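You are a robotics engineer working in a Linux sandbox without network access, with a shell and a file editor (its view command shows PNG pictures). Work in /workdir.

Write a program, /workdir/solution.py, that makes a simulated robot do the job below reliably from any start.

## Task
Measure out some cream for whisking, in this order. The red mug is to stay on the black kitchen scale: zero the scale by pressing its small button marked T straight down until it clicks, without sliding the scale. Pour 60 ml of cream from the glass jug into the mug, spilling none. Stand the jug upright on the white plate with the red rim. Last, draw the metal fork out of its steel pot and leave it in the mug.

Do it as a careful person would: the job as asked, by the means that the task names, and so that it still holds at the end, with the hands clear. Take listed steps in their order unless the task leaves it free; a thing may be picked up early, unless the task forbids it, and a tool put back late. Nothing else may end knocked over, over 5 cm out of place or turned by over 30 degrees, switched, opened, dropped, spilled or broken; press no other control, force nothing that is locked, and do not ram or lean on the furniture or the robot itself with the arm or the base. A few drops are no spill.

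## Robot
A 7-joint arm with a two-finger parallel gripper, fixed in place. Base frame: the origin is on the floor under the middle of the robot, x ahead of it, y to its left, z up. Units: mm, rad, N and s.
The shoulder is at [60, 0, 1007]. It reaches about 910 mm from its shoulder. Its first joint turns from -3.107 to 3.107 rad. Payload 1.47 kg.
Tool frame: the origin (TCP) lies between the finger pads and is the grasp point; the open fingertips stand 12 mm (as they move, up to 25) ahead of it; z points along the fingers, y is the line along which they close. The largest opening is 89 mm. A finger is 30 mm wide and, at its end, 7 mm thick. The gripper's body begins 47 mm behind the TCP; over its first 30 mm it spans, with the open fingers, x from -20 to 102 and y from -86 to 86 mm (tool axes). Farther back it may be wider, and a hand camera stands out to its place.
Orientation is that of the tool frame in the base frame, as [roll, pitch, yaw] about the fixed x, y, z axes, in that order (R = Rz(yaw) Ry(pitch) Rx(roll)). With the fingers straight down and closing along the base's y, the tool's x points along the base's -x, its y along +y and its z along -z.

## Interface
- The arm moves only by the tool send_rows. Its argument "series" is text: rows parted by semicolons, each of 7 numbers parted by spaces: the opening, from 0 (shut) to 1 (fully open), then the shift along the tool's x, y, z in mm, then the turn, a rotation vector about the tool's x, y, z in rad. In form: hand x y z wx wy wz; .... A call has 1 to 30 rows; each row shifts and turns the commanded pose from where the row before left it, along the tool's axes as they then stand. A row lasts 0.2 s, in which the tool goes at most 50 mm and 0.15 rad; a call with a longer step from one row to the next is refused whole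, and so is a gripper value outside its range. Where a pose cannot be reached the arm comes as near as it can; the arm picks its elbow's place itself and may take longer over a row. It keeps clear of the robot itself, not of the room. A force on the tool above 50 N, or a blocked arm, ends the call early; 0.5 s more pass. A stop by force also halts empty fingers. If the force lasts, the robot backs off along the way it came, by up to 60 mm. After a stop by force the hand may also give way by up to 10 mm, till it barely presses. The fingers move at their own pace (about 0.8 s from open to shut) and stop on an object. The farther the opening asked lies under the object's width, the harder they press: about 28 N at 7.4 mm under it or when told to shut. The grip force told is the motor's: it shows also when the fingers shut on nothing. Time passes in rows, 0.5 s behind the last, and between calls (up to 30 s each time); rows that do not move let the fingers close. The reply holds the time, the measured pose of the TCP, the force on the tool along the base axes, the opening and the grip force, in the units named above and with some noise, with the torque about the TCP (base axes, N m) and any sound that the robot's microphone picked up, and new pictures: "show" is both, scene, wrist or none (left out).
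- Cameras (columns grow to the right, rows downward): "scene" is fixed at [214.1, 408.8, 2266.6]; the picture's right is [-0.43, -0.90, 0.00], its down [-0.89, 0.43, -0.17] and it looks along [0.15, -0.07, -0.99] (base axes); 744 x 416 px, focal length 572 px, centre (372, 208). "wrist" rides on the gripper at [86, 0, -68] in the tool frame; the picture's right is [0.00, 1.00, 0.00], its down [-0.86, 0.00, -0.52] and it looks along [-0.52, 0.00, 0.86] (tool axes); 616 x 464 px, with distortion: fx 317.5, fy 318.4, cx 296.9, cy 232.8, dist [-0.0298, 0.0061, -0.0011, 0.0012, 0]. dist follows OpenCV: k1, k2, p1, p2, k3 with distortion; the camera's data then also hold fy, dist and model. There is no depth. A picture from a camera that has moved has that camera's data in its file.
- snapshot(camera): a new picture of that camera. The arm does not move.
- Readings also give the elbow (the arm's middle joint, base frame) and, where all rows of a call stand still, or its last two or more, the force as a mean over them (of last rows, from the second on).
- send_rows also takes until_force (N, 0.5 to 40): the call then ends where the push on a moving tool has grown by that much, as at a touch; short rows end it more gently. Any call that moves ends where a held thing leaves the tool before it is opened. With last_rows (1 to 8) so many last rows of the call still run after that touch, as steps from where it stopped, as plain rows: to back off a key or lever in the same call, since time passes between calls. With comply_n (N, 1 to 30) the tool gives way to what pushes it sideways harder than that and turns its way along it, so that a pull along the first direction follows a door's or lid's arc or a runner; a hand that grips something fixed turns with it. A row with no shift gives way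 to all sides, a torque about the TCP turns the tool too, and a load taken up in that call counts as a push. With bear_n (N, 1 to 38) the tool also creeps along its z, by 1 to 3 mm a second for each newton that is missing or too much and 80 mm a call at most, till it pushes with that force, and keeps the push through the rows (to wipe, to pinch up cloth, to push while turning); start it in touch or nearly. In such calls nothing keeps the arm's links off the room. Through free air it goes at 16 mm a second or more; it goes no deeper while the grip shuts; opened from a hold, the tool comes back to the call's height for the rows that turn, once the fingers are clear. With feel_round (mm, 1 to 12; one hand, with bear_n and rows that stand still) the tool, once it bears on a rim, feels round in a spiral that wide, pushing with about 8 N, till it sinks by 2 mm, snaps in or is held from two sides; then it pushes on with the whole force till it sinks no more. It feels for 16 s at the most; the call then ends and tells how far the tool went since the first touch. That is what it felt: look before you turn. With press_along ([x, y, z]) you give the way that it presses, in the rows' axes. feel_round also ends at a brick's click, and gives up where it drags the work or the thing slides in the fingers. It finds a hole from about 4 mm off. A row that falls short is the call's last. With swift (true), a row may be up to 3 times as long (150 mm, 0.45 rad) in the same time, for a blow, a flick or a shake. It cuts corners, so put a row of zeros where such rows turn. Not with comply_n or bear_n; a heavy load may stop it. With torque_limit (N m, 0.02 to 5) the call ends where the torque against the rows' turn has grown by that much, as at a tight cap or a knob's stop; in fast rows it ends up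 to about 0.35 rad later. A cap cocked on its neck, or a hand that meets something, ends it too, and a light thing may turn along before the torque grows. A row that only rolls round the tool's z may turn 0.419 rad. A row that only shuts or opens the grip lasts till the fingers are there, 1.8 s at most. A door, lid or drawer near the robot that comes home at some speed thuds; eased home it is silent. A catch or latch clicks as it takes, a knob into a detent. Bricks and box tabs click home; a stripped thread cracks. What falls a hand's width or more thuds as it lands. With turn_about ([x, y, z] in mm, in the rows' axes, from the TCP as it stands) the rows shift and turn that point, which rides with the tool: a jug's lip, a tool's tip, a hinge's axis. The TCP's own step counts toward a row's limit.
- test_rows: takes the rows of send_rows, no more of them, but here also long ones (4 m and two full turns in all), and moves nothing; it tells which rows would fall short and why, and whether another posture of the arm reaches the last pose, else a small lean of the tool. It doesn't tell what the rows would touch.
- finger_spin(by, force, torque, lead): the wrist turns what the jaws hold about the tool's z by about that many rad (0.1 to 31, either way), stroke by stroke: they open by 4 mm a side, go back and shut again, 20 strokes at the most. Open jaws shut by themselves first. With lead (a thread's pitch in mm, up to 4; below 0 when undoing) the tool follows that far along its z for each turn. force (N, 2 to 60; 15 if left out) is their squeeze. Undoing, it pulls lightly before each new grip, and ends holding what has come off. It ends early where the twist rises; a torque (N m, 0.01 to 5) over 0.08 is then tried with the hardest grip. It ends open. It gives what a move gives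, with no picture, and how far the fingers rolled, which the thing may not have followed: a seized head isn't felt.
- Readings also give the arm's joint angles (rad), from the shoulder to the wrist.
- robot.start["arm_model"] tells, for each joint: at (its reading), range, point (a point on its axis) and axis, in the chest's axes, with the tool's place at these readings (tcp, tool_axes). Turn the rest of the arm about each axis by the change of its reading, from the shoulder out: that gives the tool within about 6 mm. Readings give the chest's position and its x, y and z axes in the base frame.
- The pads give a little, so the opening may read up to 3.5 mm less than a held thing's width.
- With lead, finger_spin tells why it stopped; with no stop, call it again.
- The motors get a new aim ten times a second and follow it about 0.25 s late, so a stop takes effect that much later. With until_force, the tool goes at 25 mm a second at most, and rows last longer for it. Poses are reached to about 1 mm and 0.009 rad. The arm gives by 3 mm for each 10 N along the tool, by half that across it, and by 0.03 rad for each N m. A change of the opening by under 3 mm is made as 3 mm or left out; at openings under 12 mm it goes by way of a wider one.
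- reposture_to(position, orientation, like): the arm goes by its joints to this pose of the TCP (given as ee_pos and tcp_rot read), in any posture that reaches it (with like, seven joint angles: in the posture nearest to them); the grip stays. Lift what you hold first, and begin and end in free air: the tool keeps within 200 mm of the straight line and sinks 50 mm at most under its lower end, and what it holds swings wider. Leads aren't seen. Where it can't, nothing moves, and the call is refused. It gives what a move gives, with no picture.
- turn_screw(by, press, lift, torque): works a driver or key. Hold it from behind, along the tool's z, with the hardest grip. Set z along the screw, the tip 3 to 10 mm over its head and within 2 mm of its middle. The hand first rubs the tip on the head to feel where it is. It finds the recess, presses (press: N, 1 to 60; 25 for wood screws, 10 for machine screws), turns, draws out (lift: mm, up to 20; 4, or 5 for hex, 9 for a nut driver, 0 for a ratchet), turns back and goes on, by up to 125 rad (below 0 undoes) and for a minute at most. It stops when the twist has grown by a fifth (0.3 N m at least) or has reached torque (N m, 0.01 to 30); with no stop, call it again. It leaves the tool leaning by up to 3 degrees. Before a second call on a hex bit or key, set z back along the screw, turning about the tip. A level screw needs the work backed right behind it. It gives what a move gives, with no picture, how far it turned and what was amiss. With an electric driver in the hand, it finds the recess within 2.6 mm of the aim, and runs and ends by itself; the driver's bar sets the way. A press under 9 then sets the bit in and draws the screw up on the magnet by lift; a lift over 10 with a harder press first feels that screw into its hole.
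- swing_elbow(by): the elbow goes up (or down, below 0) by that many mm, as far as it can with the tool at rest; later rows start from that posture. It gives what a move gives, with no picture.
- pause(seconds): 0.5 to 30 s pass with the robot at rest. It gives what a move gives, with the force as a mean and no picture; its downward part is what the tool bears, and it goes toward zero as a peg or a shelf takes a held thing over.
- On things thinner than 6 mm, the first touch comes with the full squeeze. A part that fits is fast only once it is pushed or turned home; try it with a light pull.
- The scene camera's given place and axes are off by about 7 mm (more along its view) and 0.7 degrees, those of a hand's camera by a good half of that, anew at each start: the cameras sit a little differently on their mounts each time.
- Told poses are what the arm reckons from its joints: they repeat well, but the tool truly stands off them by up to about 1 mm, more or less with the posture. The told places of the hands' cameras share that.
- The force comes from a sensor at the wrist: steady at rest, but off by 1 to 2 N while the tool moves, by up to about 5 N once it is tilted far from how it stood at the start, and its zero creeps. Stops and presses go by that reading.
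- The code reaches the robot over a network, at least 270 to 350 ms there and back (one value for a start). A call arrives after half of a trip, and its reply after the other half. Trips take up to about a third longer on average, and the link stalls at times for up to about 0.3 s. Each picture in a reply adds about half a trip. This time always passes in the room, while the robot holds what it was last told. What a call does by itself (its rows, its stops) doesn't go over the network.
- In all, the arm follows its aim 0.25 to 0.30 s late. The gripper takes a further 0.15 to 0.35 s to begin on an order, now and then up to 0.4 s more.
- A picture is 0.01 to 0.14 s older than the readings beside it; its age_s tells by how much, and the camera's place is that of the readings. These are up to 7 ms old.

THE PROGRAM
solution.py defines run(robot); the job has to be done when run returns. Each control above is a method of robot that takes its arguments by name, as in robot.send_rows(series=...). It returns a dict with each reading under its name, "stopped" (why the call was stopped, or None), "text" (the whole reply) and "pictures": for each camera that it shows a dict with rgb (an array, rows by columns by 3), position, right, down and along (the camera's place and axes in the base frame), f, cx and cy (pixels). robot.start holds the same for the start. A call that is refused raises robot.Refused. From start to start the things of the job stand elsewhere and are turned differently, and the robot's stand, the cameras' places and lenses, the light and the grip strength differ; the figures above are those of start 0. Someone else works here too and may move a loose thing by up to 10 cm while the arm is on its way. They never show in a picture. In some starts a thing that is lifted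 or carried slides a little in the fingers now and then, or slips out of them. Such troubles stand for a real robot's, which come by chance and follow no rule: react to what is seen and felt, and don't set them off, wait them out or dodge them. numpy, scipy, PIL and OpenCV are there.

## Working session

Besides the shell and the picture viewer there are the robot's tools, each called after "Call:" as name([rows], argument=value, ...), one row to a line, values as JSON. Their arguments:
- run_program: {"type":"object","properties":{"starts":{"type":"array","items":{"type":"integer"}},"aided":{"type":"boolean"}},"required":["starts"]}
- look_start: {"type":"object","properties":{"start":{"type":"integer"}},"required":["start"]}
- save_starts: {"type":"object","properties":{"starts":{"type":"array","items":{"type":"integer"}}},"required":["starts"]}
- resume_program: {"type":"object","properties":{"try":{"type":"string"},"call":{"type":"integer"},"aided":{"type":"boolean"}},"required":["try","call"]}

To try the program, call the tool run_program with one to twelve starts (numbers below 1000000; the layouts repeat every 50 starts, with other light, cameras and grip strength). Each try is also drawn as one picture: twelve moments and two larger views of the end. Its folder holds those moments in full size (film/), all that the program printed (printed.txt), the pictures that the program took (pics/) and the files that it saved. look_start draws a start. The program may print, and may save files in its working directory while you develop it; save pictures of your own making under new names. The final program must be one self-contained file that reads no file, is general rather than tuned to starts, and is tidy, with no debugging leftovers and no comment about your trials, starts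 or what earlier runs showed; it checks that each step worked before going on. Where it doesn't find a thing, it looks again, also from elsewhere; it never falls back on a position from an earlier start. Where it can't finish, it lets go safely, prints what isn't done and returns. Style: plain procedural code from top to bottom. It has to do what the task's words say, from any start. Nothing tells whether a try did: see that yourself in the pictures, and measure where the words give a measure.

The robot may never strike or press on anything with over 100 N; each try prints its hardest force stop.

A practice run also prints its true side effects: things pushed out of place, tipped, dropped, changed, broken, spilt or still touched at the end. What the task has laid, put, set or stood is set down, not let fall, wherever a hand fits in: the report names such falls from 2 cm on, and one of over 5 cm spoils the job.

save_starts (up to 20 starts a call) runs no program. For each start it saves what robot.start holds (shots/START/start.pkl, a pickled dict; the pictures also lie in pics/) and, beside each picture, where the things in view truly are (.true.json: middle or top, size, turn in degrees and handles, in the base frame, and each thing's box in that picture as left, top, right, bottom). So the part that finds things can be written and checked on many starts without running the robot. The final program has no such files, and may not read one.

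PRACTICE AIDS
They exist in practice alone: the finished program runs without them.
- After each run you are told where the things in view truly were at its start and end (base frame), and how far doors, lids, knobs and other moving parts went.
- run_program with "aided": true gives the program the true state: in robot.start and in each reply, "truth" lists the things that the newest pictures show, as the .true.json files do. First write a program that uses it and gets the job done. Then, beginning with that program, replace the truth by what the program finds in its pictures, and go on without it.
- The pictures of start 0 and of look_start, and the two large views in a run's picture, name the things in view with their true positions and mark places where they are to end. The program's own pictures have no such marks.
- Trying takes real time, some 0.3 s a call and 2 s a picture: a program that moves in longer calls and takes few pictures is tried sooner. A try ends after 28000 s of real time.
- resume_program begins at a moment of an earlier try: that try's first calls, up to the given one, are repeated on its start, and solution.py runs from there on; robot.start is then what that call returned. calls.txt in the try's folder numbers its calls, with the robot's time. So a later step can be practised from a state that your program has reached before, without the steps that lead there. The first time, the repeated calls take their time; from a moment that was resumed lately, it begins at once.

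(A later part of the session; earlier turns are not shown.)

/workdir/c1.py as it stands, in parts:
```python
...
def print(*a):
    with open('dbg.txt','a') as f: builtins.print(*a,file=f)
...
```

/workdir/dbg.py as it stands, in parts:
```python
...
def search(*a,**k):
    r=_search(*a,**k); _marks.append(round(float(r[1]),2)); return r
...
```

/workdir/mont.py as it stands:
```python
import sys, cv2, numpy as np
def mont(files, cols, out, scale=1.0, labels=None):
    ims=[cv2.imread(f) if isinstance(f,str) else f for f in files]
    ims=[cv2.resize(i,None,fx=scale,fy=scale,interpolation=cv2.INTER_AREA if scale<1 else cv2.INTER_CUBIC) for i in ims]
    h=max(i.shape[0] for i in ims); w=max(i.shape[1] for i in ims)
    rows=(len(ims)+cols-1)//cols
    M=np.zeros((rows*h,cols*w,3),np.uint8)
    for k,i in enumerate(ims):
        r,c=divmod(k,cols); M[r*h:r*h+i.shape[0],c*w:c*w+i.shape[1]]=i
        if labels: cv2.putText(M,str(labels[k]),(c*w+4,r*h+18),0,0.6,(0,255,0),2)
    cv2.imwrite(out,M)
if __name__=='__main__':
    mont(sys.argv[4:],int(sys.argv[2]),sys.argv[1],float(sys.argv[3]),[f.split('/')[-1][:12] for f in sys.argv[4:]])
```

Call:
run_program(starts=[0,1,2,3,19,20,21,22,23,24,25,26])

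```text
start 0: the program ran to its end; ended at 268 s after 171 calls; force stops 0; side effects: none; picture: runs/025_start0/film.png
truly, at the start (base frame, mm): kitchen scale tare button middle [374.0, 240.0, 889.0], slid to -0.0 (shut 0.0, open 2.0); cream jug middle [313.0, 547.0, 935.0], turned -37.0 degrees; mug middle [422.0, 365.0, 934.0], turned 45.0 degrees; dessert plate middle [621.0, 225.0, 882.0], turned -1.0 degrees; fork middle [516.0, 578.0, 964.0], turned -101.0 degrees; kitchen scale middle [396.0, 339.0, 879.0], turned -45.0 degrees
truly, at the end (base frame, mm): kitchen scale tare button middle [374.0, 240.0, 889.0], slid to -0.0 (shut 0.0, open 2.0); cream jug middle [601.0, 226.0, 943.0], turned 178.0 degrees; mug middle [423.0, 367.0, 934.0], turned 45.0 degrees; dessert plate middle [621.0, 225.0, 882.0], turned -1.0 degrees; fork middle [402.0, 326.0, 973.0], turned -105.0 degrees; kitchen scale middle [396.0, 339.0, 879.0], turned -45.0 degrees; wooden spoon middle [597.0, 478.0, 1028.0], turned 120.0 degrees; wooden spatula middle [603.0, 518.0, 1029.0], turned 65.0 degrees; utensil pot middle [587.0, 488.0, 955.0], turned -45.0 degrees; utensil pot middle [516.0, 587.0, 945.0], turned -45.0 degrees
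truly, parts that move: kitchen scale tare button slides from 0 (shut) to 2 (open) mm: -0 at the start, -0 to 1.4 on the way, -0 at the end
Poured 59 g of cream.
All done.

start 1: the program ran to its end; ended at 263 s after 168 calls; force stops 0; side effects: none; picture: runs/025_start1/film.png
truly, at the start (base frame, mm): kitchen scale tare button middle [409.0, 204.0, 889.0], slid to -0.0 (shut 0.0, open 2.0); cream jug middle [207.0, 372.0, 935.0], turned 6.0 degrees; mug middle [458.0, 330.0, 934.0], turned 45.0 degrees; dessert plate middle [674.0, 225.0, 882.0], turned -134.0 degrees; fork middle [551.0, 543.0, 964.0], turned -101.0 degrees; kitchen scale middle [431.0, 304.0, 879.0], turned -45.0 degrees
truly, at the end (base frame, mm): kitchen scale tare button middle [409.0, 204.0, 889.0], slid to -0.0 (shut 0.0, open 2.0); cream jug middle [655.0, 226.0, 943.0], turned -177.0 degrees; mug middle [457.0, 330.0, 934.0], turned 45.0 degrees; dessert plate middle [674.0, 225.0, 882.0], turned -134.0 degrees; fork middle [438.0, 288.0, 973.0], turned -107.0 degrees; kitchen scale middle [431.0, 304.0, 879.0], turned -45.0 degrees; wooden spoon middle [633.0, 442.0, 1028.0], turned 120.0 degrees; wooden spatula middle [638.0, 482.0, 1029.0], turned 65.0 degrees; utensil pot middle [622.0, 452.0, 955.0], turned -45.0 degrees; utensil pot middle [552.0, 551.0, 945.0], turned -45.0 degrees
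truly, parts that move: kitchen scale tare button slides from 0 (shut) to 2 (open) mm: -0 at the start, -0 to 1.4 on the way, -0 at the end; dishwasher program dial turns from 0 (shut) to 240 (open) degrees: 0 at the start, 0 to 0 on the way, 0 at the end
Poured 61 g of cream.
All done.

start 2: the program ran to its end; ended at 260 s after 162 calls; force stops 0; side effects: none; picture: runs/025_start2/film.png
truly, at the start (base frame, mm): kitchen scale tare button middle [374.0, 240.0, 889.0], slid to -0.0 (shut 0.0, open 2.0); cream jug middle [192.0, 456.0, 935.0], turned 145.0 degrees; mug middle [422.0, 365.0, 934.0], turned 45.0 degrees; dessert plate middle [644.0, 204.0, 882.0], turned -27.0 degrees; fork middle [516.0, 578.0, 964.0], turned -101.0 degrees; kitchen scale middle [396.0, 339.0, 879.0], turned -45.0 degrees; wooden spoon middle [597.0, 478.0, 1028.0], turned -16.0 degrees; wooden spatula middle [603.0, 518.0, 1029.0], turned 65.0 degrees; utensil pot middle [516.0, 587.0, 945.0], turned -45.0 degrees
truly, at the end (base frame, mm): kitchen scale tare button middle [374.0, 240.0, 889.0], slid to -0.0 (shut 0.0, open 2.0); cream jug middle [611.0, 213.0, 943.0], turned 175.0 degrees; mug middle [422.0, 365.0, 934.0], turned 45.0 degrees; dessert plate middle [644.0, 204.0, 882.0], turned -27.0 degrees; fork middle [400.0, 324.0, 973.0], turned -106.0 degrees; kitchen scale middle [396.0, 339.0, 879.0], turned -45.0 degrees; wooden spoon middle [597.0, 478.0, 1028.0], turned 122.0 degrees; wooden spatula middle [603.0, 518.0, 1029.0], turned 65.0 degrees; utensil pot middle [587.0, 488.0, 955.0], turned -45.0 degrees; utensil pot middle [516.0, 586.0, 945.0], turned -45.0 degrees
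truly, parts that move: kitchen scale tare button slides from 0 (shut) to 2 (open) mm: -0 at the start, -0 to 1.4 on the way, -0 at the end
Poured 60 g of cream.
All done.

start 3: the program ran to its end; ended at 383 s after 245 calls; force stops 0; side effects: spilled 2 ml, and the words allow no drop; something was spilt; picture: runs/025_start3/film.png
truly, at the start (base frame, mm): kitchen scale tare button middle [374.0, 169.0, 889.0], slid to -0.0 (shut 0.0, open 2.0); cream jug middle [323.0, 505.0, 935.0], turned -79.0 degrees; mug middle [422.0, 295.0, 934.0], turned 45.0 degrees; dessert plate middle [506.0, 56.0, 882.0], turned 58.0 degrees; fork middle [516.0, 508.0, 964.0], turned -101.0 degrees; kitchen scale middle [396.0, 269.0, 879.0], turned -45.0 degrees; wooden spoon middle [597.0, 407.0, 1028.0], turned -16.0 degrees; copper saucepan middle [544.0, 615.0, 1422.0], turned -135.0 degrees; wooden spatula middle [603.0, 447.0, 1029.0], turned 65.0 degrees
truly, at the end (base frame, mm): kitchen scale tare button middle [374.0, 169.0, 889.0], slid to -0.0 (shut 0.0, open 2.0); cream jug middle [188.0, 353.0, 935.0], turned -157.0 degrees; mug middle [422.0, 295.0, 934.0], turned 45.0 degrees; dessert plate middle [506.0, 56.0, 882.0], turned 58.0 degrees; fork middle [516.0, 508.0, 964.0], turned -101.0 degrees; kitchen scale middle [396.0, 269.0, 879.0], turned -45.0 degrees; back right burner knob middle [-98.0, 497.0, 786.0], turned to -0.0 degrees (shut 0.0, open 170.0)
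truly, parts that move: kitchen scale tare button slides from 0 (shut) to 2 (open) mm: -0 at the start, -0 to 1.4 on the way, -0 at the end; back right burner knob turns from 0 (shut) to 170 (open) degrees: -0 at the start, -0 to -0 on the way, -0 at the end
While trying to pour the cream: the hand was stopped on its way.
While trying to pour the cream: a pose is out of reach.
While trying to pour the cream: a pose is out of reach.
While trying to pour the cream: a pose is out of reach.
While trying to pour the cream: a pose is out of reach.
While trying to pour the cream: a pose is out of reach.
While trying to pour the cream: a pose is out of reach.
While trying to pour the cream: a pose is out of reach.
While trying to pour the cream: a pose is out of reach.
While trying to pour the cream: a pose is out of reach.
Not done: pour the cream, stand the jug on the plate, put the fork in the mug.

start 19: the program ran to its end; ended at 246 s after 173 calls; force stops 0; side effects: none; picture: runs/025_start19/film.png
truly, at the start (base frame, mm): kitchen scale tare button middle [339.0, 275.0, 889.0], slid to -0.0 (shut 0.0, open 2.0); cream jug middle [91.0, 474.0, 935.0], turned 64.0 degrees; mug middle [387.0, 401.0, 934.0], turned 45.0 degrees; dessert plate middle [555.0, 210.0, 882.0], turned -83.0 degrees; fork middle [480.0, 613.0, 964.0], turned -101.0 degrees; kitchen scale middle [361.0, 375.0, 879.0], turned -45.0 degrees; wooden spoon middle [562.0, 513.0, 1028.0], turned -16.0 degrees
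truly, at the end (base frame, mm): kitchen scale tare button middle [339.0, 275.0, 889.0], slid to -0.0 (shut 0.0, open 2.0); cream jug middle [535.0, 220.0, 943.0], turned 168.0 degrees; mug middle [387.0, 401.0, 934.0], turned 45.0 degrees; dessert plate middle [555.0, 210.0, 882.0], turned -83.0 degrees; fork middle [364.0, 359.0, 973.0], turned -108.0 degrees; kitchen scale middle [361.0, 375.0, 879.0], turned -45.0 degrees; wooden spoon middle [562.0, 513.0, 1028.0], turned 120.0 degrees; wooden spatula middle [567.0, 553.0, 1029.0], turned 65.0 degrees; utensil pot middle [552.0, 523.0, 955.0], turned -45.0 degrees; utensil pot middle [481.0, 622.0, 945.0], turned -45.0 degrees
truly, parts that move: kitchen scale tare button slides from 0 (shut) to 2 (open) mm: -0 at the start, -0 to 1.4 on the way, -0 at the end; front right burner knob turns from 0 (shut) to 170 (open) degrees: 0 at the start, 0 to 0 on the way, 0 at the end; back right burner knob turns from 0 (shut) to 170 (open) degrees: -0 at the start, -0 to -0 on the way, -0 at the end; middle burner knob turns from 0 (shut) to 170 (open) degrees: -0 at the start, -0 to -0 on the way, -0 at the end
Poured 60 g of cream.
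All done.

start 20: the program ran to its end; ended at 258 s after 174 calls; force stops 0; side effects: none; picture: runs/025_start20/film.png
truly, at the start (base frame, mm): kitchen scale tare button middle [374.0, 169.0, 889.0], slid to -0.0 (shut 0.0, open 2.0); cream jug middle [168.0, 373.0, 935.0], turned -86.0 degrees; mug middle [422.0, 295.0, 934.0], turned 45.0 degrees; dessert plate middle [537.0, 124.0, 882.0], turned 49.0 degrees; fork middle [516.0, 507.0, 964.0], turned -101.0 degrees; kitchen scale middle [396.0, 269.0, 879.0], turned -45.0 degrees
truly, at the end (base frame, mm): kitchen scale tare button middle [374.0, 169.0, 889.0], slid to -0.0 (shut 0.0, open 2.0); cream jug middle [516.0, 131.0, 943.0], turned 169.0 degrees; mug middle [423.0, 297.0, 934.0], turned 45.0 degrees; dessert plate middle [537.0, 124.0, 882.0], turned 49.0 degrees; fork middle [400.0, 256.0, 973.0], turned -108.0 degrees; kitchen scale middle [396.0, 269.0, 879.0], turned -45.0 degrees; wooden spoon middle [597.0, 407.0, 1028.0], turned 120.0 degrees; wooden spatula middle [603.0, 447.0, 1029.0], turned 65.0 degrees; utensil pot middle [587.0, 417.0, 955.0], turned -45.0 degrees; utensil pot middle [516.0, 516.0, 945.0], turned -45.0 degrees
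truly, parts that move: kitchen scale tare button slides from 0 (shut) to 2 (open) mm: -0 at the start, -0 to 1.4 on the way, -0 at the end
Poured 60 g of cream.
All done.

start 21: the program ran to its end; ended at 262 s after 176 calls; force stops 0; side effects: none; picture: runs/025_start21/film.png
truly, at the start (base frame, mm): kitchen scale tare button middle [409.0, 275.0, 889.0], slid to -0.0 (shut 0.0, open 2.0); cream jug middle [194.0, 422.0, 935.0], turned 3.0 degrees; mug middle [457.0, 401.0, 934.0], turned 45.0 degrees; dessert plate middle [587.0, 161.0, 882.0], turned -95.0 degrees; fork middle [551.0, 614.0, 964.0], turned -101.0 degrees; kitchen scale middle [431.0, 375.0, 879.0], turned -45.0 degrees
truly, at the end (base frame, mm): kitchen scale tare button middle [409.0, 275.0, 889.0], slid to -0.0 (shut 0.0, open 2.0); cream jug middle [568.0, 173.0, 943.0], turned 156.0 degrees; mug middle [457.0, 401.0, 934.0], turned 45.0 degrees; dessert plate middle [587.0, 161.0, 882.0], turned -96.0 degrees; fork middle [437.0, 359.0, 973.0], turned -107.0 degrees; kitchen scale middle [431.0, 375.0, 879.0], turned -45.0 degrees; wooden spoon middle [632.0, 513.0, 1028.0], turned 120.0 degrees; wooden spatula middle [638.0, 553.0, 1029.0], turned 65.0 degrees; utensil pot middle [622.0, 523.0, 955.0], turned -45.0 degrees; dishwasher program dial middle [284.0, 256.0, 752.0], turned to 0.0 degrees (shut 0.0, open 240.0); utensil pot middle [553.0, 622.0, 945.0], turned -47.0 degrees
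truly, parts that move: kitchen scale tare button slides from 0 (shut) to 2 (open) mm: -0 at the start, -0 to 1.4 on the way, -0 at the end; dishwasher program dial turns from 0 (shut) to 240 (open) degrees: 0 at the start, 0 to 0 on the way, 0 at the end; front right burner knob turns from 0 (shut) to 170 (open) degrees: 0 at the start, 0 to 0 on the way, 0 at the end; back right burner knob turns from 0 (shut) to 170 (open) degrees: -0 at the start, -0 to -0 on the way, -0 at the end; middle burner knob turns from 0 (shut) to 170 (open) degrees: -0 at the start, -0 to -0 on the way, -0 at the end
Poured 62 g of cream.
All done.

start 22: the program ran to its end; ended at 237 s after 158 calls; force stops 0; side effects: none; picture: runs/025_start22/film.png
truly, at the start (base frame, mm): kitchen scale tare button middle [374.0, 240.0, 889.0], slid to -0.0 (shut 0.0, open 2.0); cream jug middle [267.0, 570.0, 935.0], turned -180.0 degrees; mug middle [422.0, 366.0, 934.0], turned 45.0 degrees; dessert plate middle [476.0, 95.0, 882.0], turned -45.0 degrees; fork middle [516.0, 578.0, 964.0], turned -101.0 degrees; kitchen scale middle [396.0, 339.0, 879.0], turned -45.0 degrees
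truly, at the end (base frame, mm): kitchen scale tare button middle [374.0, 240.0, 889.0], slid to -0.0 (shut 0.0, open 2.0); cream jug middle [458.0, 116.0, 943.0], turned 141.0 degrees; mug middle [422.0, 366.0, 934.0], turned 45.0 degrees; dessert plate middle [476.0, 95.0, 882.0], turned -45.0 degrees; fork middle [400.0, 324.0, 973.0], turned -108.0 degrees; kitchen scale middle [396.0, 339.0, 879.0], turned -45.0 degrees; wooden spoon middle [597.0, 478.0, 1028.0], turned 120.0 degrees; wooden spatula middle [603.0, 518.0, 1029.0], turned 65.0 degrees; utensil pot middle [587.0, 488.0, 955.0], turned -45.0 degrees; utensil pot middle [516.0, 587.0, 945.0], turned -45.0 degrees
truly, parts that move: kitchen scale tare button slides from 0 (shut) to 2 (open) mm: -0 at the start, -0 to 1.4 on the way, -0 at the end
Poured 62 g of cream.
All done.

start 23: the program ran to its end; ended at 269 s after 184 calls; force stops 0; side effects: none; picture: runs/025_start23/film.png
truly, at the start (base frame, mm): kitchen scale tare button middle [409.0, 204.0, 889.0], slid to -0.0 (shut 0.0, open 2.0); cream jug middle [380.0, 535.0, 935.0], turned 131.0 degrees; mug middle [457.0, 330.0, 934.0], turned 45.0 degrees; dessert plate middle [672.0, 227.0, 882.0], turned 37.0 degrees; fork middle [551.0, 543.0, 964.0], turned -101.0 degrees; kitchen scale middle [431.0, 304.0, 879.0], turned -45.0 degrees
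truly, at the end (base frame, mm): kitchen scale tare button middle [409.0, 204.0, 889.0], slid to -0.0 (shut 0.0, open 2.0); cream jug middle [648.0, 225.0, 943.0], turned -177.0 degrees; mug middle [457.0, 330.0, 934.0], turned 45.0 degrees; dessert plate middle [672.0, 227.0, 882.0], turned 37.0 degrees; fork middle [435.0, 289.0, 973.0], turned -107.0 degrees; kitchen scale middle [431.0, 304.0, 879.0], turned -45.0 degrees; wooden spoon middle [632.0, 443.0, 1028.0], turned 120.0 degrees; wooden spatula middle [638.0, 483.0, 1029.0], turned 65.0 degrees; utensil pot middle [622.0, 453.0, 955.0], turned -45.0 degrees; utensil pot middle [552.0, 552.0, 945.0], turned -45.0 degrees
truly, parts that move: kitchen scale tare button slides from 0 (shut) to 2 (open) mm: -0 at the start, -0 to 1.4 on the way, -0 at the end
Poured 61 g of cream.
All done.

start 24: the program ran to its end; ended at 259 s after 175 calls; force stops 0; side effects: none; picture: runs/025_start24/film.png
truly, at the start (base frame, mm): kitchen scale tare button middle [384.0, -45.0, 889.0], slid to -0.0 (shut 0.0, open 2.0); cream jug middle [577.0, 198.0, 935.0], turned -127.0 degrees; mug middle [507.0, 10.0, 934.0], turned 0.0 degrees; dessert plate middle [585.0, -268.0, 882.0], turned 22.0 degrees; fork middle [723.0, 94.0, 964.0], turned -146.0 degrees; kitchen scale middle [470.0, 10.0, 879.0], turned -90.0 degrees
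truly, at the end (base frame, mm): kitchen scale tare button middle [384.0, -45.0, 889.0], slid to -0.0 (shut 0.0, open 2.0); cream jug middle [565.0, -240.0, 943.0], turned 134.0 degrees; mug middle [507.0, 10.0, 934.0], turned 0.0 degrees; dessert plate middle [585.0, -268.0, 882.0], turned 22.0 degrees; fork middle [461.0, -2.0, 973.0], turned -154.0 degrees; kitchen scale middle [470.0, 10.0, 879.0], turned -90.0 degrees; wooden spoon middle [710.0, -34.0, 1028.0], turned 75.0 degrees; wooden spatula middle [742.0, -10.0, 1029.0], turned 20.0 degrees; utensil pot middle [710.0, -20.0, 955.0], turned -90.0 degrees; utensil pot middle [730.0, 100.0, 945.0], turned -90.0 degrees
truly, parts that move: kitchen scale tare button slides from 0 (shut) to 2 (open) mm: -0 at the start, -0 to 1.4 on the way, -0 at the end
Poured 61 g of cream.
All done.

start 25: the program ran to its end; ended at 346 s after 237 calls; force stops 0; side effects: none; picture: runs/025_start25/film.png
truly, at the start (base frame, mm): kitchen scale tare button middle [409.0, 275.0, 889.0], slid to -0.0 (shut 0.0, open 2.0); cream jug middle [308.0, 629.0, 935.0], turned -131.0 degrees; mug middle [458.0, 401.0, 934.0], turned 45.0 degrees; dessert plate middle [694.0, 302.0, 882.0], turned 62.0 degrees; fork middle [551.0, 613.0, 964.0], turned -101.0 degrees; kitchen scale middle [431.0, 375.0, 879.0], turned -45.0 degrees
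truly, at the end (base frame, mm): kitchen scale tare button middle [409.0, 275.0, 889.0], slid to -0.0 (shut 0.0, open 2.0); cream jug middle [672.0, 303.0, 943.0], turned -176.0 degrees; mug middle [459.0, 402.0, 934.0], turned 45.0 degrees; dessert plate middle [694.0, 302.0, 882.0], turned 62.0 degrees; fork middle [437.0, 361.0, 973.0], turned -108.0 degrees; kitchen scale middle [431.0, 375.0, 879.0], turned -45.0 degrees; wooden spoon middle [633.0, 513.0, 1028.0], turned 120.0 degrees; wooden spatula middle [638.0, 553.0, 1029.0], turned 65.0 degrees; utensil pot middle [622.0, 523.0, 955.0], turned -45.0 degrees; utensil pot middle [554.0, 621.0, 945.0], turned -48.0 degrees
truly, parts that move: kitchen scale tare button slides from 0 (shut) to 2 (open) mm: -0 at the start, -0 to 1.4 on the way, -0 at the end; back right burner knob turns from 0 (shut) to 170 (open) degrees: -0 at the start, -0 to -0 on the way, -0 at the end
While trying to pour the cream: the jug has slid in the fingers.
While trying to pour the cream: the jug has slid in the fingers.
Poured 60 g of cream.
All done.

start 26: the program ran to its end; ended at 324 s after 204 calls; force stops 0; side effects: none; picture: runs/025_start26/film.png
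truly, at the start (base frame, mm): kitchen scale tare button middle [339.0, 275.0, 889.0], slid to -0.0 (shut 0.0, open 2.0); cream jug middle [136.0, 471.0, 935.0], turned 58.0 degrees; mug middle [387.0, 401.0, 934.0], turned 45.0 degrees; dessert plate middle [581.0, 233.0, 882.0], turned -63.0 degrees; fork middle [480.0, 613.0, 964.0], turned -101.0 degrees; kitchen scale middle [361.0, 375.0, 879.0], turned -45.0 degrees; wooden spoon middle [562.0, 513.0, 1028.0], turned -16.0 degrees
truly, at the end (base frame, mm): kitchen scale tare button middle [339.0, 275.0, 889.0], slid to -0.0 (shut 0.0, open 2.0); cream jug middle [554.0, 240.0, 943.0], turned 172.0 degrees; mug middle [387.0, 402.0, 934.0], turned 45.0 degrees; dessert plate middle [581.0, 233.0, 882.0], turned -63.0 degrees; fork middle [368.0, 360.0, 973.0], turned -107.0 degrees; kitchen scale middle [361.0, 375.0, 879.0], turned -45.0 degrees; wooden spoon middle [562.0, 513.0, 1028.0], turned 120.0 degrees; wooden spatula middle [567.0, 553.0, 1029.0], turned 65.0 degrees; utensil pot middle [552.0, 523.0, 955.0], turned -45.0 degrees; utensil pot middle [481.0, 622.0, 945.0], turned -45.0 degrees
truly, parts that move: kitchen scale tare button slides from 0 (shut) to 2 (open) mm: -0 at the start, -0 to 1.4 on the way, -0 at the end
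While trying to pour the cream: the jug has slid in the fingers.
Poured 59 g of cream.
All done.
```

```bash
cd /workdir && cut -c1-230 runs/025_start3/dbg.txt | sed -n 1,110p
```

```text
 spot_scale t0 p0 -> ([404.2, 264.0, 879.5],5.491) [0.43, 0.74] 
 calibrate_camera t5 p2 -> None [0.85] 
find_scale t5 p2 -> ([404.2, 264.0, 879.5],5.491)  cpu0.6
  spot_scale t7 p3 -> ([395.3, 269.3, 869.8],5.490) [0.45, 0.78] 
  find_mug t10 p4 -> [409.5, 281.7, 869.1] [0.82] 
 survey_scale t10 p4 -> (([395.8, 268.6, 869.1],5.493),[409.5, 281.7, 869.1],pic) [0.79] 
 find_button t10 p4 -> [373.4, 169.3, 890.1] [0.61] 
 find_button t16 p5 -> [373.6, 169.7, 890.1] [0.81] 
 # call 13 [374.1, 169.8, 913.7] [-0.6, 0.1, 2.1] click stopped in row 9: the force on the tool changed by as much as was aske
 read_display t25 p6 -> 0 [0.77] 
zero_scale t25 p6 -> ([395.8, 268.6, 869.1],5.493)  cpu0.7
find_plate t29 p7 -> [505.5, 56.4, 869.1] [0.46] 
 spot_scale t31 p8 -> ([394.9, 269.3, 868.2],5.493) [0.46, 0.79] 
 find_mug t33 p9 -> [409.4, 282.1, 868.7] [0.82] 
survey_scale t33 p9 -> (([395.6, 268.9, 868.7],5.494),[409.4, 282.1, 868.7],pic) [0.77] 
  spot_jug t37 p10 -> ([323.0, 540.7, 868.7],[265.8, 354.3, 868.7])  
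  fit_handle t45 p13 -> (1.745,0.352)  
 find_jug t45 p13 -> ([317.7, 528.3, 868.7],1.745) [0.73] 
 turn_jug t63 p14 -> ([226.3, 389.8, 868.7],0.293) [0.44] 
 fit_handle t68 p15 -> (0.328,0.484)  
   fit_handle t73 p16 -> (0.363,0.485)  
  face_handle t73 p16 -> ([224.7, 395.3, 868.7],0.363) [0.59] 
   fit_handle t75 p17 -> (0.345,0.489)  
  face_handle t75 p17 -> ([224.9, 394.9, 868.7],0.345) [0.51] 
  track_jug t80 p18 -> True slip [-0.2, -0.3, 1.6, 0.3] [0.65] 
  track_jug t83 p19 -> True slip [0.1, -0.3, 1.2, -0.1] [0.61] 
 lift_jug t83 p19 -> None  
take_jug t83 p19 -> None [0.74] cpu1.1
 # call 54 [208.4, 313.5, 1080.9] [-0.1, 0.4, -0.1]  stopped in row 5: the held thing left the tool; the commanded pose is 
pour_cream t85 p19 -> !! Trouble the hand was stopped on its way  
let_go_safely t90 p19 -> None  
find_plate t96 p20 -> [505.0, 56.8, 868.7] [0.47] 
 spot_scale t98 p21 -> ([395.0, 268.6, 868.9],5.494) [0.45, 0.78] 
 find_mug t100 p22 -> [409.4, 281.8, 869.2] [0.82] 
survey_scale t100 p22 -> (([395.5, 269.0, 869.2],5.496),[409.4, 281.8, 869.2],pic) [0.76] cpu0.5
  spot_jug t104 p23 -> ([223.1, 351.3, 869.2],[474.5, 133.1, 869.2])  
  fit_handle t110 p26 -> (0.384,0.212)  
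 find_jug t110 p26 -> ([208.4, 362.1, 869.2],0.384) [0.64] 
   # SHORT 75 [112.2, 319.5, 1051.4] elbow: [202.1, -98.1, 1250.2] | out of reach, approached as far as the arm can: row 5 (row 5: the arm would meet the robot's body; short by 22.0 mm and 0.122 rad) | joints allow a turn about th
  face_handle t116 p26 -> !! Trouble a pose is out of reach  
 lift_jug t116 p26 -> !! Trouble a pose is out of reach  
take_jug t116 p26 -> !! Trouble a pose is out of reach  
 # SHORT 77 [112.4, 319.5, 1051.4] elbow: [202.9, -97.9, 1248.8] | out of reach, approached as far as the arm can: row 1 (row 1: the arm would meet the robot's body; short by 13.0 mm and 0.0 rad) | joints allow a turn about the to
let_go_safely t118 p26 -> None  
# SHORT 78 [111.8, 320.1, 1141.6] elbow: [275.0, 8.0, 1213.2] | out of reach, approached as far as the arm can: row 3 (row 3: the arm would meet the robot's body; short by 8.0 mm and 0.0 rad) | joints allow a turn about the tool's
find_plate t127 p27 -> [505.2, 56.4, 869.2] [0.46] 
 spot_scale t129 p28 -> ([395.3, 268.9, 869.6],5.497) [0.45, 0.77] 
 find_mug t131 p29 -> [409.5, 281.7, 869.8] [0.82] 
survey_scale t131 p29 -> (([395.7, 268.9, 869.8],5.493),[409.5, 281.7, 869.8],pic) [0.74] 
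  spot_jug t135 p30 -> ([212.2, 351.7, 869.8],[479.4, 19.6, 869.8])  
  fit_handle t144 p33 -> (0.384,0.277)  
 find_jug t144 p33 -> ([208.6, 361.7, 869.8],0.384) [0.72] 
   # SHORT 96 [112.4, 318.9, 1051.3] elbow: [203.0, -98.1, 1248.9] | out of reach, approached as far as the arm can: row 5 (row 5: the arm would meet the robot's body; short by 22.0 mm and 0.122 rad) | joints allow a turn about th
  face_handle t150 p33 -> !! Trouble a pose is out of reach  
 lift_jug t150 p33 -> !! Trouble a pose is out of reach  
take_jug t150 p33 -> !! Trouble a pose is out of reach  
 # SHORT 98 [112.7, 318.8, 1051.3] elbow: [203.0, -98.1, 1248.9] | out of reach, approached as far as the arm can: row 1 (row 1: the arm would meet the robot's body; short by 13.0 mm and 0.0 rad) | joints allow a turn about the to
let_go_safely t152 p33 -> None  
find_plate t161 p34 -> [504.9, 56.6, 869.8] [0.46] 
 spot_scale t163 p35 -> ([394.8, 268.7, 868.0],5.493) [0.45, 0.76] 
 find_mug t165 p36 -> [409.2, 282.0, 869.0] [0.82] 
survey_scale t165 p36 -> (([395.0, 269.2, 869.0],5.494),[409.2, 282.0, 869.0],pic) [0.77] 
  spot_jug t169 p37 -> ([217.1, 351.9, 869.0],[478.9, 20.0, 869.0])  
  fit_handle t176 p40 -> (0.367,0.264)  
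 find_jug t176 p40 -> ([209.6, 361.1, 869.0],0.367) [0.67] 
   # SHORT 117 [112.7, 321.0, 1051.0] elbow: [178.0, -111.0, 1256.9] | out of reach, approached as far as the arm can: row 5 (row 5: the arm would meet the robot's body; short by 22.0 mm and 0.122 rad) | joints allow a turn about 
  face_handle t182 p40 -> !! Trouble a pose is out of reach  
 lift_jug t182 p40 -> !! Trouble a pose is out of reach  
take_jug t182 p40 -> !! Trouble a pose is out of reach  
 # SHORT 119 [112.8, 321.0, 1051.2] elbow: [177.9, -112.1, 1256.1] | out of reach, approached as far as the arm can: row 1 (row 1: the arm would meet the robot's body; short by 13.0 mm and 0.0 rad) | joints allow a turn about the 
let_go_safely t184 p40 -> None  
find_plate t193 p41 -> [505.0, 56.5, 869.0] [0.46] 
 spot_scale t195 p42 -> ([395.0, 269.0, 867.9],5.495) [0.44, 0.74] 
 find_mug t198 p43 -> [409.4, 281.7, 868.7] [0.82] 
survey_scale t198 p43 -> (([395.6, 268.3, 868.7],5.492),[409.4, 281.7, 868.7],pic) [0.75] cpu0.5
  spot_jug t202 p44 -> ([212.2, 351.4, 868.7],[479.1, 18.9, 868.7])  
  fit_handle t210 p47 -> (0.367,0.292)  
 find_jug t210 p47 -> ([209.4, 361.1, 868.7],0.367) [0.74] 
   # SHORT 138 [113.5, 320.2, 1050.2] elbow: [171.1, -114.9, 1258.0] | out of reach, approached as far as the arm can: row 5 (row 5: the arm would meet the robot's body; short by 22.0 mm and 0.122 rad) | joints allow a turn about 
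  face_handle t216 p47 -> !! Trouble a pose is out of reach  
 lift_jug t216 p47 -> !! Trouble a pose is out of reach  
take_jug t216 p47 -> !! Trouble a pose is out of reach  
 # SHORT 140 [113.5, 320.0, 1050.4] elbow: [171.1, -114.9, 1258.0] | out of reach, approached as far as the arm can: row 1 (row 1: the arm would meet the robot's body; short by 13.0 mm and 0.0 rad) | joints allow a turn about the 
let_go_safely t219 p47 -> None  
find_plate t227 p48 -> [504.9, 56.6, 868.7] [0.46] 
 spot_scale t229 p49 -> ([395.0, 269.2, 869.0],5.491) [0.46, 0.77] cpu0.7
 find_mug t232 p50 -> [409.2, 281.6, 869.7] [0.81] 
survey_scale t232 p50 -> (([395.5, 268.4, 869.7],5.492),[409.2, 281.6, 869.7],pic) [0.76] cpu0.9
  spot_jug t235 p51 -> ([217.8, 351.4, 869.7],[533.2, 106.5, 869.7])  
  fit_handle t243 p54 -> (0.367,0.239)  
 find_jug t243 p54 -> ([209.5, 361.5, 869.7],0.367) [0.69] 
   # SHORT 159 [112.7, 321.1, 1051.5] elbow: [170.0, -118.0, 1257.0] | out of reach, approached as far as the arm can: row 5 (row 5: the arm would meet the robot's body; short by 22.0 mm and 0.122 rad) | joints allow a turn about 
  face_handle t248 p54 -> !! Trouble a pose is out of reach  
 lift_jug t248 p54 -> !! Trouble a pose is out of reach  
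take_jug t248 p54 -> !! Trouble a pose is out of reach  
 # SHORT 161 [112.8, 321.2, 1051.7] elbow: [170.0, -118.0, 1257.0] | out of reach, approached as far as the arm can: row 1 (row 1: the arm would meet the robot's body; short by 13.0 mm and 0.0 rad) | joints allow a turn about the 
let_go_safely t250 p54 -> None  
find_plate t258 p55 -> [505.0, 56.5, 869.7] [0.46] 
 spot_scale t261 p56 -> ([395.1, 269.5, 868.7],5.492) [0.45, 0.77] 
 find_mug t264 p57 -> [409.3, 281.8, 869.2] [0.82] 
survey_scale t264 p57 -> (([395.4, 268.7, 869.2],5.494),[409.3, 281.8, 869.2],pic) [0.74] 
  spot_jug t268 p58 -> ([223.2, 351.3, 869.2],[474.2, 132.6, 869.2])  
  fit_handle t274 p61 -> (0.367,0.228)  
 find_jug t274 p61 -> ([209.0, 360.9, 869.2],0.367) [0.64] 
   # SHORT 180 [112.9, 319.6, 1050.8] elbow: [167.9, -118.0, 1257.9] | out of reach, approached as far as the arm can: row 5 (row 5: the arm would meet the robot's body; short by 22.0 mm and 0.122 rad) | joints allow a turn about 
  face_handle t279 p61 -> !! Trouble a pose is out of reach  
 lift_jug t279 p61 -> !! Trouble a pose is out of reach  
take_jug t279 p61 -> !! Trouble a pose is out of reach  
 # SHORT 182 [113.0, 319.7, 1051.0] elbow: [167.9, -118.0, 1257.9] | out of reach, approached as far as the arm can: row 1 (row 1: the arm would meet the robot's body; short by 13.0 mm and 0.0 rad) | joints allow a turn about the 
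let_go_safely t282 p61 -> None  
```

View /workdir/runs/025_start3/film.png

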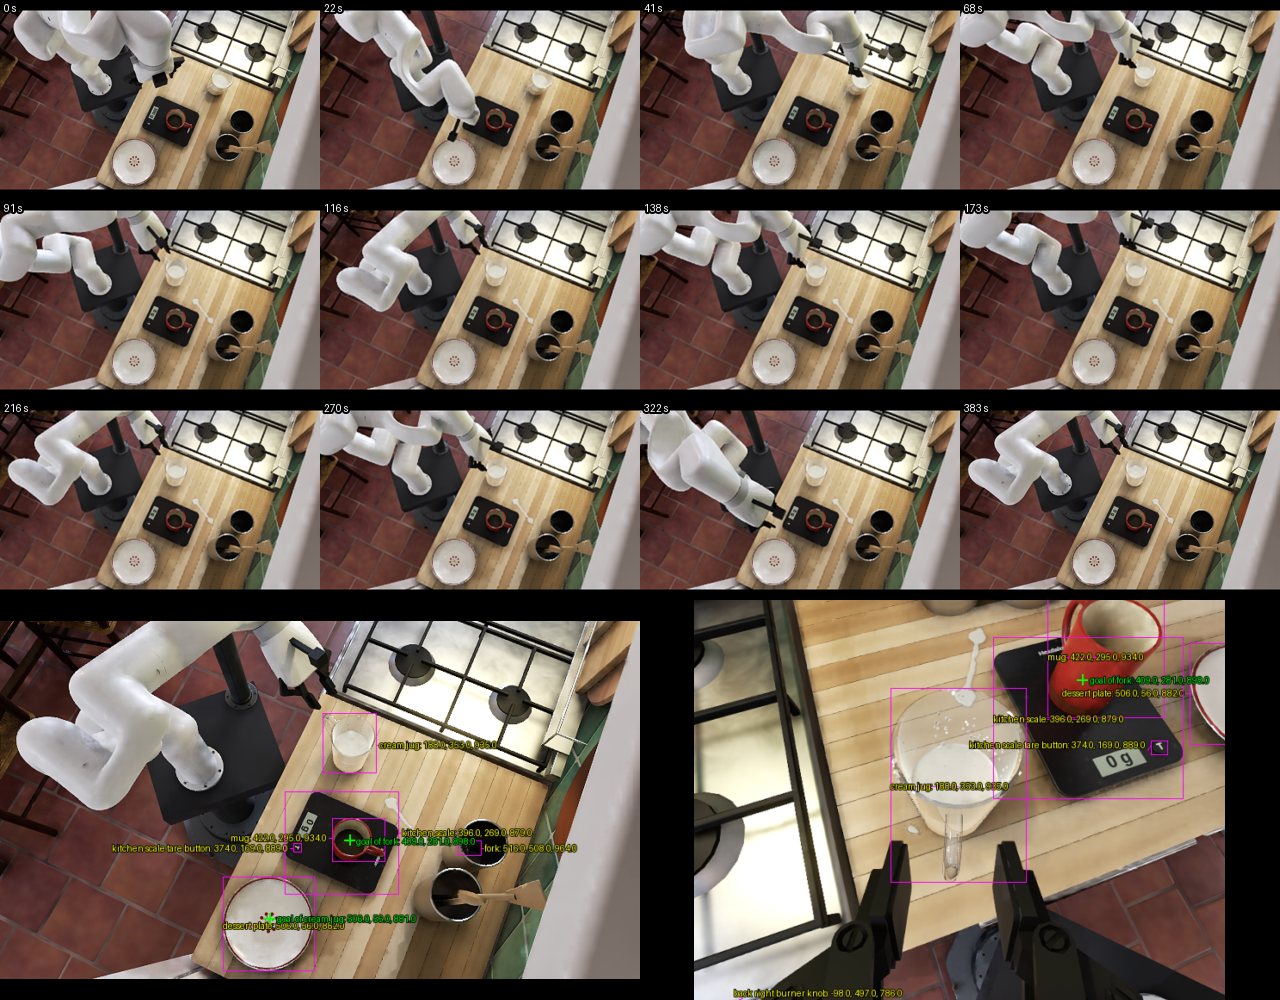

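```bash
cd /workdir && awk '$1>=47 && $1<=58' runs/025_start3/calls_dbg.txt | cut -c1-330; for s in 25 26; do echo == $s; grep -n "track_jug\|lift_jug\|pour_cream\|dose\|set_jug\|# call\|face_handle" runs/025_start$s/dbg.txt | cut -c1-170 | awk '/track_jug/{c++; if(c>400)next} {print}' | grep -v "^$" | awk 'NR<=200' | python -c "
import sys,re
L=sys.stdin.read().splitlines(); prev=None
for l in L:
    m=re.search(r'slip \[(.*?)\]',l)
    if m:
        v=[float(x) for x in m.group(1).split(',')]
        if prev and max(abs(a-b) for a,b in zip(v,prev))<1.6: continue
        prev=v
    print(l)
"; done
```

```text
47 send_rows 74.6 [124.0, 356.7, 991.7] [0.2, 0.2, 0.1] [-0.05, 0.05, -0.01] 40.4 0.1 [ 1.5 -0.5  0.4  2.6 -0.9  1.1  2. ] [36.0, -94.1, 1287.9] None None
49 send_rows 77.7 [158.3, 370.8, 967.4] [-0.1, 0.1, 0.2] [-0.06, 0.03, -0.02] 40.4 0.0 [ 1.4 -0.4  0.3  2.7 -1.1  1.   2. ] [34.0, -66.9, 1295.9] None None
50 send_rows 80.2 [157.5, 370.8, 967.5] [-2.4, 1.2, 0.4] [-0.04, 0.01, 0.06] 11.6 28.0 [ 1.4 -0.4  0.3  2.7 -1.1  1.   2. ] [34.0, -66.9, 1295.9] None None
52 send_rows 83.0 [195.9, 384.9, 1027.3] [0.1, 0.1, -5.4] [-0.12, 0.29, -0.01] 11.6 27.6 [ 1.4 -0.4  0.   2.4 -0.7  1.   1.5] [48.1, -78.8, 1294.0] None None
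54 send_rows 85.4 [208.4, 313.5, 1080.9] [-0.1, 0.4, -0.1] [-0.06, 0.0, -0.03] 0.0 20.8 [ 1.4 -0.8 -0.   2.6 -0.6  1.1  1.4] [38.9, -175.0, 1246.9] None stopped in row 5: the held thing left the tool; the commanded pose is now the measured one
55 send_rows 87.8 [208.5, 313.7, 1081.2] [0.1, 0.2, 0.0] [-0.05, 0.03, -0.01] 40.0 0.0 [ 1.4 -0.8 -0.   2.6 -0.6  1.1  1.4] [38.9, -175.0, 1246.9] None None
56 send_rows 89.5 [180.5, 299.7, 1120.5] [-0.1, 0.1, -0.2] [-0.04, -0.01, -0.03] 40.0 0.1 [ 1.5 -0.9  0.1  2.5 -0.6  1.2  1.4] [38.0, -186.9, 1237.9] None None
57 send_rows 90.5 [180.9, 299.1, 1148.5] [0.0, 0.1, 0.3] [-0.05, 0.02, -0.02] 40.0 0.1 [ 1.5 -0.8  0.1  2.4 -0.6  1.3  1.4] [40.9, -182.1, 1241.0] None None
58 reposture_to 93.5 [395.4, 127.5, 1266.9] [0.0, -0.3, -0.3] [0.03, -0.01, 0.01] 40.0 0.1 [ 0.6 -0.7 -0.2  1.9  0.   1.4 -0.4] [-44.0, -93.0, 1269.9] None None
== 25
9: # call 13 [410.5, 274.5, 913.1] [0.2, -0.2, 2.0] click stopped in row 12: the force on the tool changed by as much as was ask
22:  face_handle t71 p16 -> ([269.0, 500.5, 870.2],0.468) [0.57] 
24:  face_handle t72 p17 -> ([269.0, 500.5, 870.2],0.486) [0.54] 
25:  track_jug t78 p18 -> True slip [0.1, -0.0, 0.0, -0.3] [0.59] 
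26:  track_jug t81 p19 -> True slip [0.4, 0.1, -23.6, 4.5] [0.33, 0.51] cpu3.7
27: lift_jug t81 p19 -> !! Trouble the jug has slid in the fingers  cpu4.0
29:  # call 54 [243.3, 486.2, 1029.9] [0.7, 0.1, -5.7]  stopped in row 3: the force on the tool changed by as much as was aske
31:  # call 57 [186.2, 456.7, 992.3] [0.2, 0.3, -2.4]  stopped in row 3: the force on the tool changed by as much as was aske
32: set_jug_down t96 p20 -> None  
42:  face_handle t121 p28 -> ([254.1, 491.7, 869.0],0.489) [0.51] 
44:  face_handle t123 p29 -> ([255.6, 492.4, 869.0],0.489) [0.45] 
45:  track_jug t129 p30 -> True slip [-0.1, -0.0, 0.4, 0.1] [0.58] 
46:  track_jug t131 p31 -> True slip [0.3, 0.2, -27.1, 3.1] [0.21, 0.59] cpu3.5
47: lift_jug t131 p31 -> !! Trouble the jug has slid in the fingers  cpu3.8
49:  # call 87 [229.2, 478.7, 1030.6] [-1.1, 0.3, 0.0]  stopped in row 3: the force on the tool changed by as much as was aske
50:  track_jug t137 p32 -> True slip [-1.5, -0.6, -22.8, 4.5] [0.54] 
51:  # call 90 [178.1, 450.7, 996.2] [0.3, 0.7, -0.2]  stopped in row 3: the force on the tool changed by as much as was aske
52: set_jug_down t148 p32 -> None  
62:  face_handle t172 p40 -> ([244.6, 485.3, 869.8],0.489) [0.56] 
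64:  face_handle t174 p41 -> ([244.3, 485.3, 869.8],0.489) [0.59] 
65:  track_jug t180 p42 -> True slip [0.1, -0.1, 0.2, 0.0] [0.62] 
66:  track_jug t182 p43 -> True slip [-0.0, 0.2, 0.1, 1.7] [0.59] 
67: lift_jug t182 p43 -> None  cpu0.5
79:  track_jug t198 p48 -> True slip [2.9, -1.6, -1.6, 3.0] [0.6] 
81:  track_jug t200 p49 -> True slip [1.8, -0.7, 0.8, 3.6] [0.61] 
83:  track_jug t202 p50 -> True slip [2.9, -1.6, -1.8, 2.8] [0.59] 
121: dose t234 p69 -> 1.113  cpu6.6
128: dose t244 p73 -> 1.120  cpu0.6
131:pour_cream t250 p75 -> 60  cpu8.1
136:  # call 191 [667.5, 303.3, 1015.1] [0.6, 0.4, -1.9]  stopped in row 17: the force on the tool changed by as much as was ask
138:  # call 194 [620.9, 299.5, 980.9] [-1.3, -0.1, 0.5]  stopped in row 3: the force on the tool changed by as much as was aske
139: set_jug_down t274 p78 -> None  
141: face_handle t275 p79 -> ([695.3, 303.7, 877.0],0.057) [0.54] 
157:  # call 228 [425.7, 318.5, 1058.3] [0.4, 0.1, 0.4]  stopped in row 21: the force on the tool changed by as much as was ask
== 26
9: # call 13 [338.9, 274.6, 913.5] [0.3, -0.2, 2.0] click stopped in row 11: the force on the tool changed by as much as was ask
22:  face_handle t80 p16 -> ([194.0, 494.3, 869.7],0.222) [0.61] 
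24:  face_handle t82 p17 -> ([194.1, 494.3, 869.7],0.240) [0.6] 
25:  track_jug t88 p18 -> True slip [0.5, -0.1, -0.7, -0.4] [0.6] 
26:  track_jug t91 p19 -> True slip [-2.7, 0.3, -11.4, 10.3] [0.43] 
27: lift_jug t91 p19 -> !! Trouble the jug has slid in the fingers  
29:  # call 54 [165.9, 486.7, 1030.9] [0.3, 0.3, -5.1]  stopped in row 3: the force on the tool changed by as much as was aske
30:  track_jug t93 p20 -> True slip [-1.4, -0.7, -17.2, 8.0] [0.55] 
31:  # call 57 [97.6, 470.6, 991.0] [0.0, 0.5, -2.4]  stopped in row 3: the force on the tool changed by as much as was aske
32: set_jug_down t103 p20 -> None  
43:  face_handle t136 p28 -> ([173.0, 488.1, 869.5],0.209) [0.59] 
45:  face_handle t138 p29 -> ([173.2, 488.1, 869.5],0.244) [0.56] 
46:  track_jug t144 p30 -> True slip [0.3, -0.2, 0.2, 0.0] [0.61] 
47:  track_jug t147 p31 -> True slip [0.8, -0.3, -1.1, 2.7] [0.63] 
48: lift_jug t147 p31 -> None  cpu0.5
51: track_jug t150 p32 -> True slip [-0.0, -1.0, -0.2, 8.3] [0.62] 
70:  track_jug t174 p41 -> True slip [0.9, -0.7, -1.8, 7.4] [0.56] 
76:  track_jug t180 p44 -> True slip [1.3, -0.7, -3.5, 6.7] [0.55] 
82:  track_jug t185 p47 -> True slip [0.7, -0.9, -1.5, 7.8] [0.57] 
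98: dose t200 p55 -> 1.081  cpu6.4
109: dose t215 p61 -> 1.093  cpu1.3
112:pour_cream t222 p63 -> 59  cpu8.7
115: track_jug t232 p65 -> True slip [1.5, -0.8, -3.3, 9.6] [0.53] 
117:  # call 158 [567.5, 238.0, 1022.6] [0.0, 0.2, -2.9]  stopped in row 15: the force on the tool changed by as much as was ask
119:  # call 161 [502.9, 246.5, 980.8] [0.0, 0.9, -1.9]  stopped in row 3: the force on the tool changed by as much as was aske
120: set_jug_down t247 p66 -> None  
122: face_handle t248 p67 -> ([576.4, 236.0, 877.7],-0.150) [0.58] 
138:  # call 195 [355.5, 319.5, 1060.3] [0.2, 0.6, -0.6]  stopped in row 20: the force on the tool changed by as much as was ask
```

```bash
cd /workdir && awk '($1>=49 && $1<=58)||($1>=83&&$1<=91)||($1>=116&&$1<=123)' runs/025_start25/calls_dbg.txt | cut -d'[' -f1-4 | cut -c1-150; echo; awk '($1>=49 && $1<=58)||($1>=82&&$1<=90)' runs/025_start26/calls_dbg.txt | cut -d'[' -f1-4| cut -c1-150; for d in runs/025_start* runs/019_start*; do echo -n "$d "; awk '$2=="send_rows"{n=split($0,a,"]"); split(a[4],b," "); if(b[1]>9 && b[1]<14 && b[2]>10){c++; if(c==2){print a[2]"]",b[1],b[2]; exit}}}' $d/calls_dbg.txt; done
```

```text
49 send_rows 75.5 [205.7, 467.3, 968.3] [-0.1, 0.1, -0.3] [-0.09, -0.09, -0.01] 39.7 0.0 
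50 send_rows 77.8 [204.9, 467.2, 969.0] [-2.5, -0.3, 0.6] [-0.09, -0.19, 0.01] 11.6 27.6 
52 send_rows 80.6 [242.9, 486.4, 1029.8] [-0.2, -0.5, -4.8] [-0.06, 0.03, 0.02] 11.9 27.9 
54 send_rows 86.1 [243.3, 486.2, 1029.9] [0.7, 0.1, -5.7] [-0.13, 0.15, 0.01] 11.9 27.5 
56 send_rows 90.4 [188.2, 457.4, 993.6] [1.3, 1.4, -2.0] [-0.02, -0.13, -0.02] 11.9 28.1 
57 send_rows 91.9 [186.2, 456.7, 992.3] [0.2, 0.3, -2.4] [-0.11, -0.04, 0.02] 11.9 28.0 
58 send_rows 94.2 [187.6, 457.3, 991.9] [0.5, 0.3, -0.4] [-0.11, -0.06, 0.01] 39.7 0.1 
83 send_rows 128.6 [191.3, 459.0, 968.8] [-3.0, -0.7, 1.7] [-0.12, -0.15, -0.04] 11.6 27.9 
85 send_rows 131.4 [229.6, 479.2, 1030.9] [-1.2, -1.0, 2.2] [0.01, -0.1, 0.03] 11.9 22.3 
87 send_rows 136.7 [229.2, 478.7, 1030.6] [-1.1, 0.3, 0.0] [0.07, -0.05, 0.03] 11.9 28.0 
89 send_rows 141.5 [178.4, 450.7, 996.8] [0.8, 1.2, -0.4] [-0.07, -0.02, 0.03] 11.9 28.0 
90 send_rows 143.0 [178.1, 450.7, 996.2] [0.3, 0.7, -0.2] [-0.07, -0.01, -0.02] 11.9 27.6 
91 send_rows 145.8 [178.3, 450.8, 995.3] [-0.1, 0.0, -0.6] [-0.08, -0.14, -0.01] 39.7 0.1 
116 send_rows 179.5 [181.0, 452.3, 968.6] [-1.9, -0.1, 0.0] [-0.1, -0.06, 0.02] 11.6 28.2 
118 send_rows 182.4 [218.2, 471.0, 1029.6] [0.5, 0.2, -5.7] [-0.19, 0.22, -0.01] 11.6 27.8 
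120 send_rows 185.1 [249.4, 394.8, 1103.6] [0.6, 0.3, -5.6] [-0.23, 0.27, -0.01] 11.6 28.2 
122 send_rows 189.3 [318.0, 380.0, 1067.7] [0.2, 0.9, -4.7] [-0.33, 0.14, -0.04] 11.6 27.9 
123 send_rows 191.7 [325.0, 377.6, 1072.8] [0.1, 0.0, -5.5] [-0.23, 0.11, 0.02] 11.6 27.6 

49 send_rows 85.1 [125.2, 477.5, 968.9] [0.2, 0.2, 0.2] [-0.01, 0.01, -0.01] 40.3 0.1 
50 send_rows 87.8 [123.5, 477.6, 969.4] [-2.6, 0.7, 1.8] [-0.04, -0.05, 0.0] 11.5 27.8 
52 send_rows 91.0 [165.8, 486.6, 1030.8] [0.1, 0.4, -4.6] [-0.09, 0.12, -0.04] 11.8 27.5 
54 send_rows 93.1 [165.9, 486.7, 1030.9] [0.3, 0.3, -5.1] [-0.03, 0.09, -0.02] 11.8 28.1 
56 send_rows 97.2 [99.0, 470.5, 992.4] [0.5, 0.3, -1.9] [0.0, -0.08, -0.03] 11.8 27.4 
57 send_rows 98.7 [97.6, 470.6, 991.0] [0.0, 0.5, -2.4] [-0.01, 0.03, -0.04] 11.8 27.2 
58 send_rows 101.0 [98.9, 470.6, 991.3] [0.1, 0.5, 0.0] [-0.03, -0.02, -0.06] 39.6 0.1 
82 send_rows 141.7 [103.5, 471.5, 968.0] [-0.1, 0.3, -0.1] [-0.01, -0.05, -0.04] 40.0 0.1 
83 send_rows 144.0 [102.0, 471.5, 968.5] [-2.3, -0.1, 1.4] [0.02, -0.05, -0.03] 11.5 28.0 
85 send_rows 147.0 [144.5, 481.3, 1030.2] [0.3, 0.3, -5.6] [-0.09, 0.27, -0.02] 11.5 27.5 
87 send_rows 149.8 [178.6, 396.1, 1104.8] [0.4, 0.9, -6.4] [-0.14, 0.21, -0.01] 11.5 27.8 
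89 send_rows 154.2 [247.7, 381.6, 1069.0] [0.6, 0.8, -5.8] [-0.22, 0.17, -0.04] 11.5 28.1 
90 send_rows 156.9 [255.8, 379.6, 1073.7] [-0.1, 0.5, -6.0] [-0.21, 0.05, -0.05] 11.5 27.8 
runs/025_start0  [0.4, 0.0, -6.9] 11.6 27.6
runs/025_start1  [-0.2, 0.1, -6.1] 11.5 20.8
runs/025_start19  [0.0, 0.1, -4.9] 11.5 20.8
runs/025_start2  [-0.1, 0.2, -5.6] 11.5 23.2
runs/025_start20  [-0.5, 0.8, -5.8] 11.6 27.5
runs/025_start21  [0.0, -1.1, -5.1] 11.5 28.0
runs/025_start22  [0.3, 0.4, -5.2] 11.6 27.3
runs/025_start23  [-0.2, 0.0, -5.1] 11.5 28.1
runs/025_start24  [0.8, 0.0, -5.9] 11.7 20.8
runs/025_start25  [-0.2, -0.5, -4.8] 11.9 27.9
runs/025_start26  [0.1, 0.4, -4.6] 11.8 27.5
runs/025_start3  [0.1, 0.1, -5.4] 11.6 27.6
runs/019_start10  [0.6, -0.9, -4.8] 11.5 25.5
runs/019_start11  [0.1, 0.4, -5.7] 11.7 27.8
runs/019_start12  [0.3, 0.5, -4.6] 11.6 28.1
runs/019_start13  [0.2, 0.0, -5.2] 11.6 28.0
runs/019_start14  [1.7, -1.4, -6.0] 11.5 27.2
runs/019_start15  [-0.1, -0.2, -5.4] 11.6 28.2
runs/019_start16  [0.1, 0.0, -6.1] 11.6 23.1
runs/019_start17  [-0.2, 0.2, -5.1] 11.6 27.7
runs/019_start18  [-0.2, 0.2, -5.7] 11.5 27.3
runs/019_start4  [1.3, -1.0, -5.2] 11.5 22.7
runs/019_start8  [0.2, -0.5, -5.1] 11.5 27.6
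runs/019_start9  [0.2, 0.3, -4.9] 11.5 25.9
```

```bash
cd /workdir && cat pics.py; python pics.py runs/025_start25 3 0.7 17 18 19 29 30 31 2>&1 | tail -3
```

```text
import sys,glob
from mont import mont
# usage: pics.py run out cols scale n1 n2 ... (p-numbers from dbg.txt)
d=sys.argv[1]; F=sorted(glob.glob(d+'/pics/*_wrist.png'))
ns=[int(x) for x in sys.argv[4:]]
mont([F[n] for n in ns],int(sys.argv[2]),'tmp/m.png',float(sys.argv[3]),ns); print(len(F))
94
```

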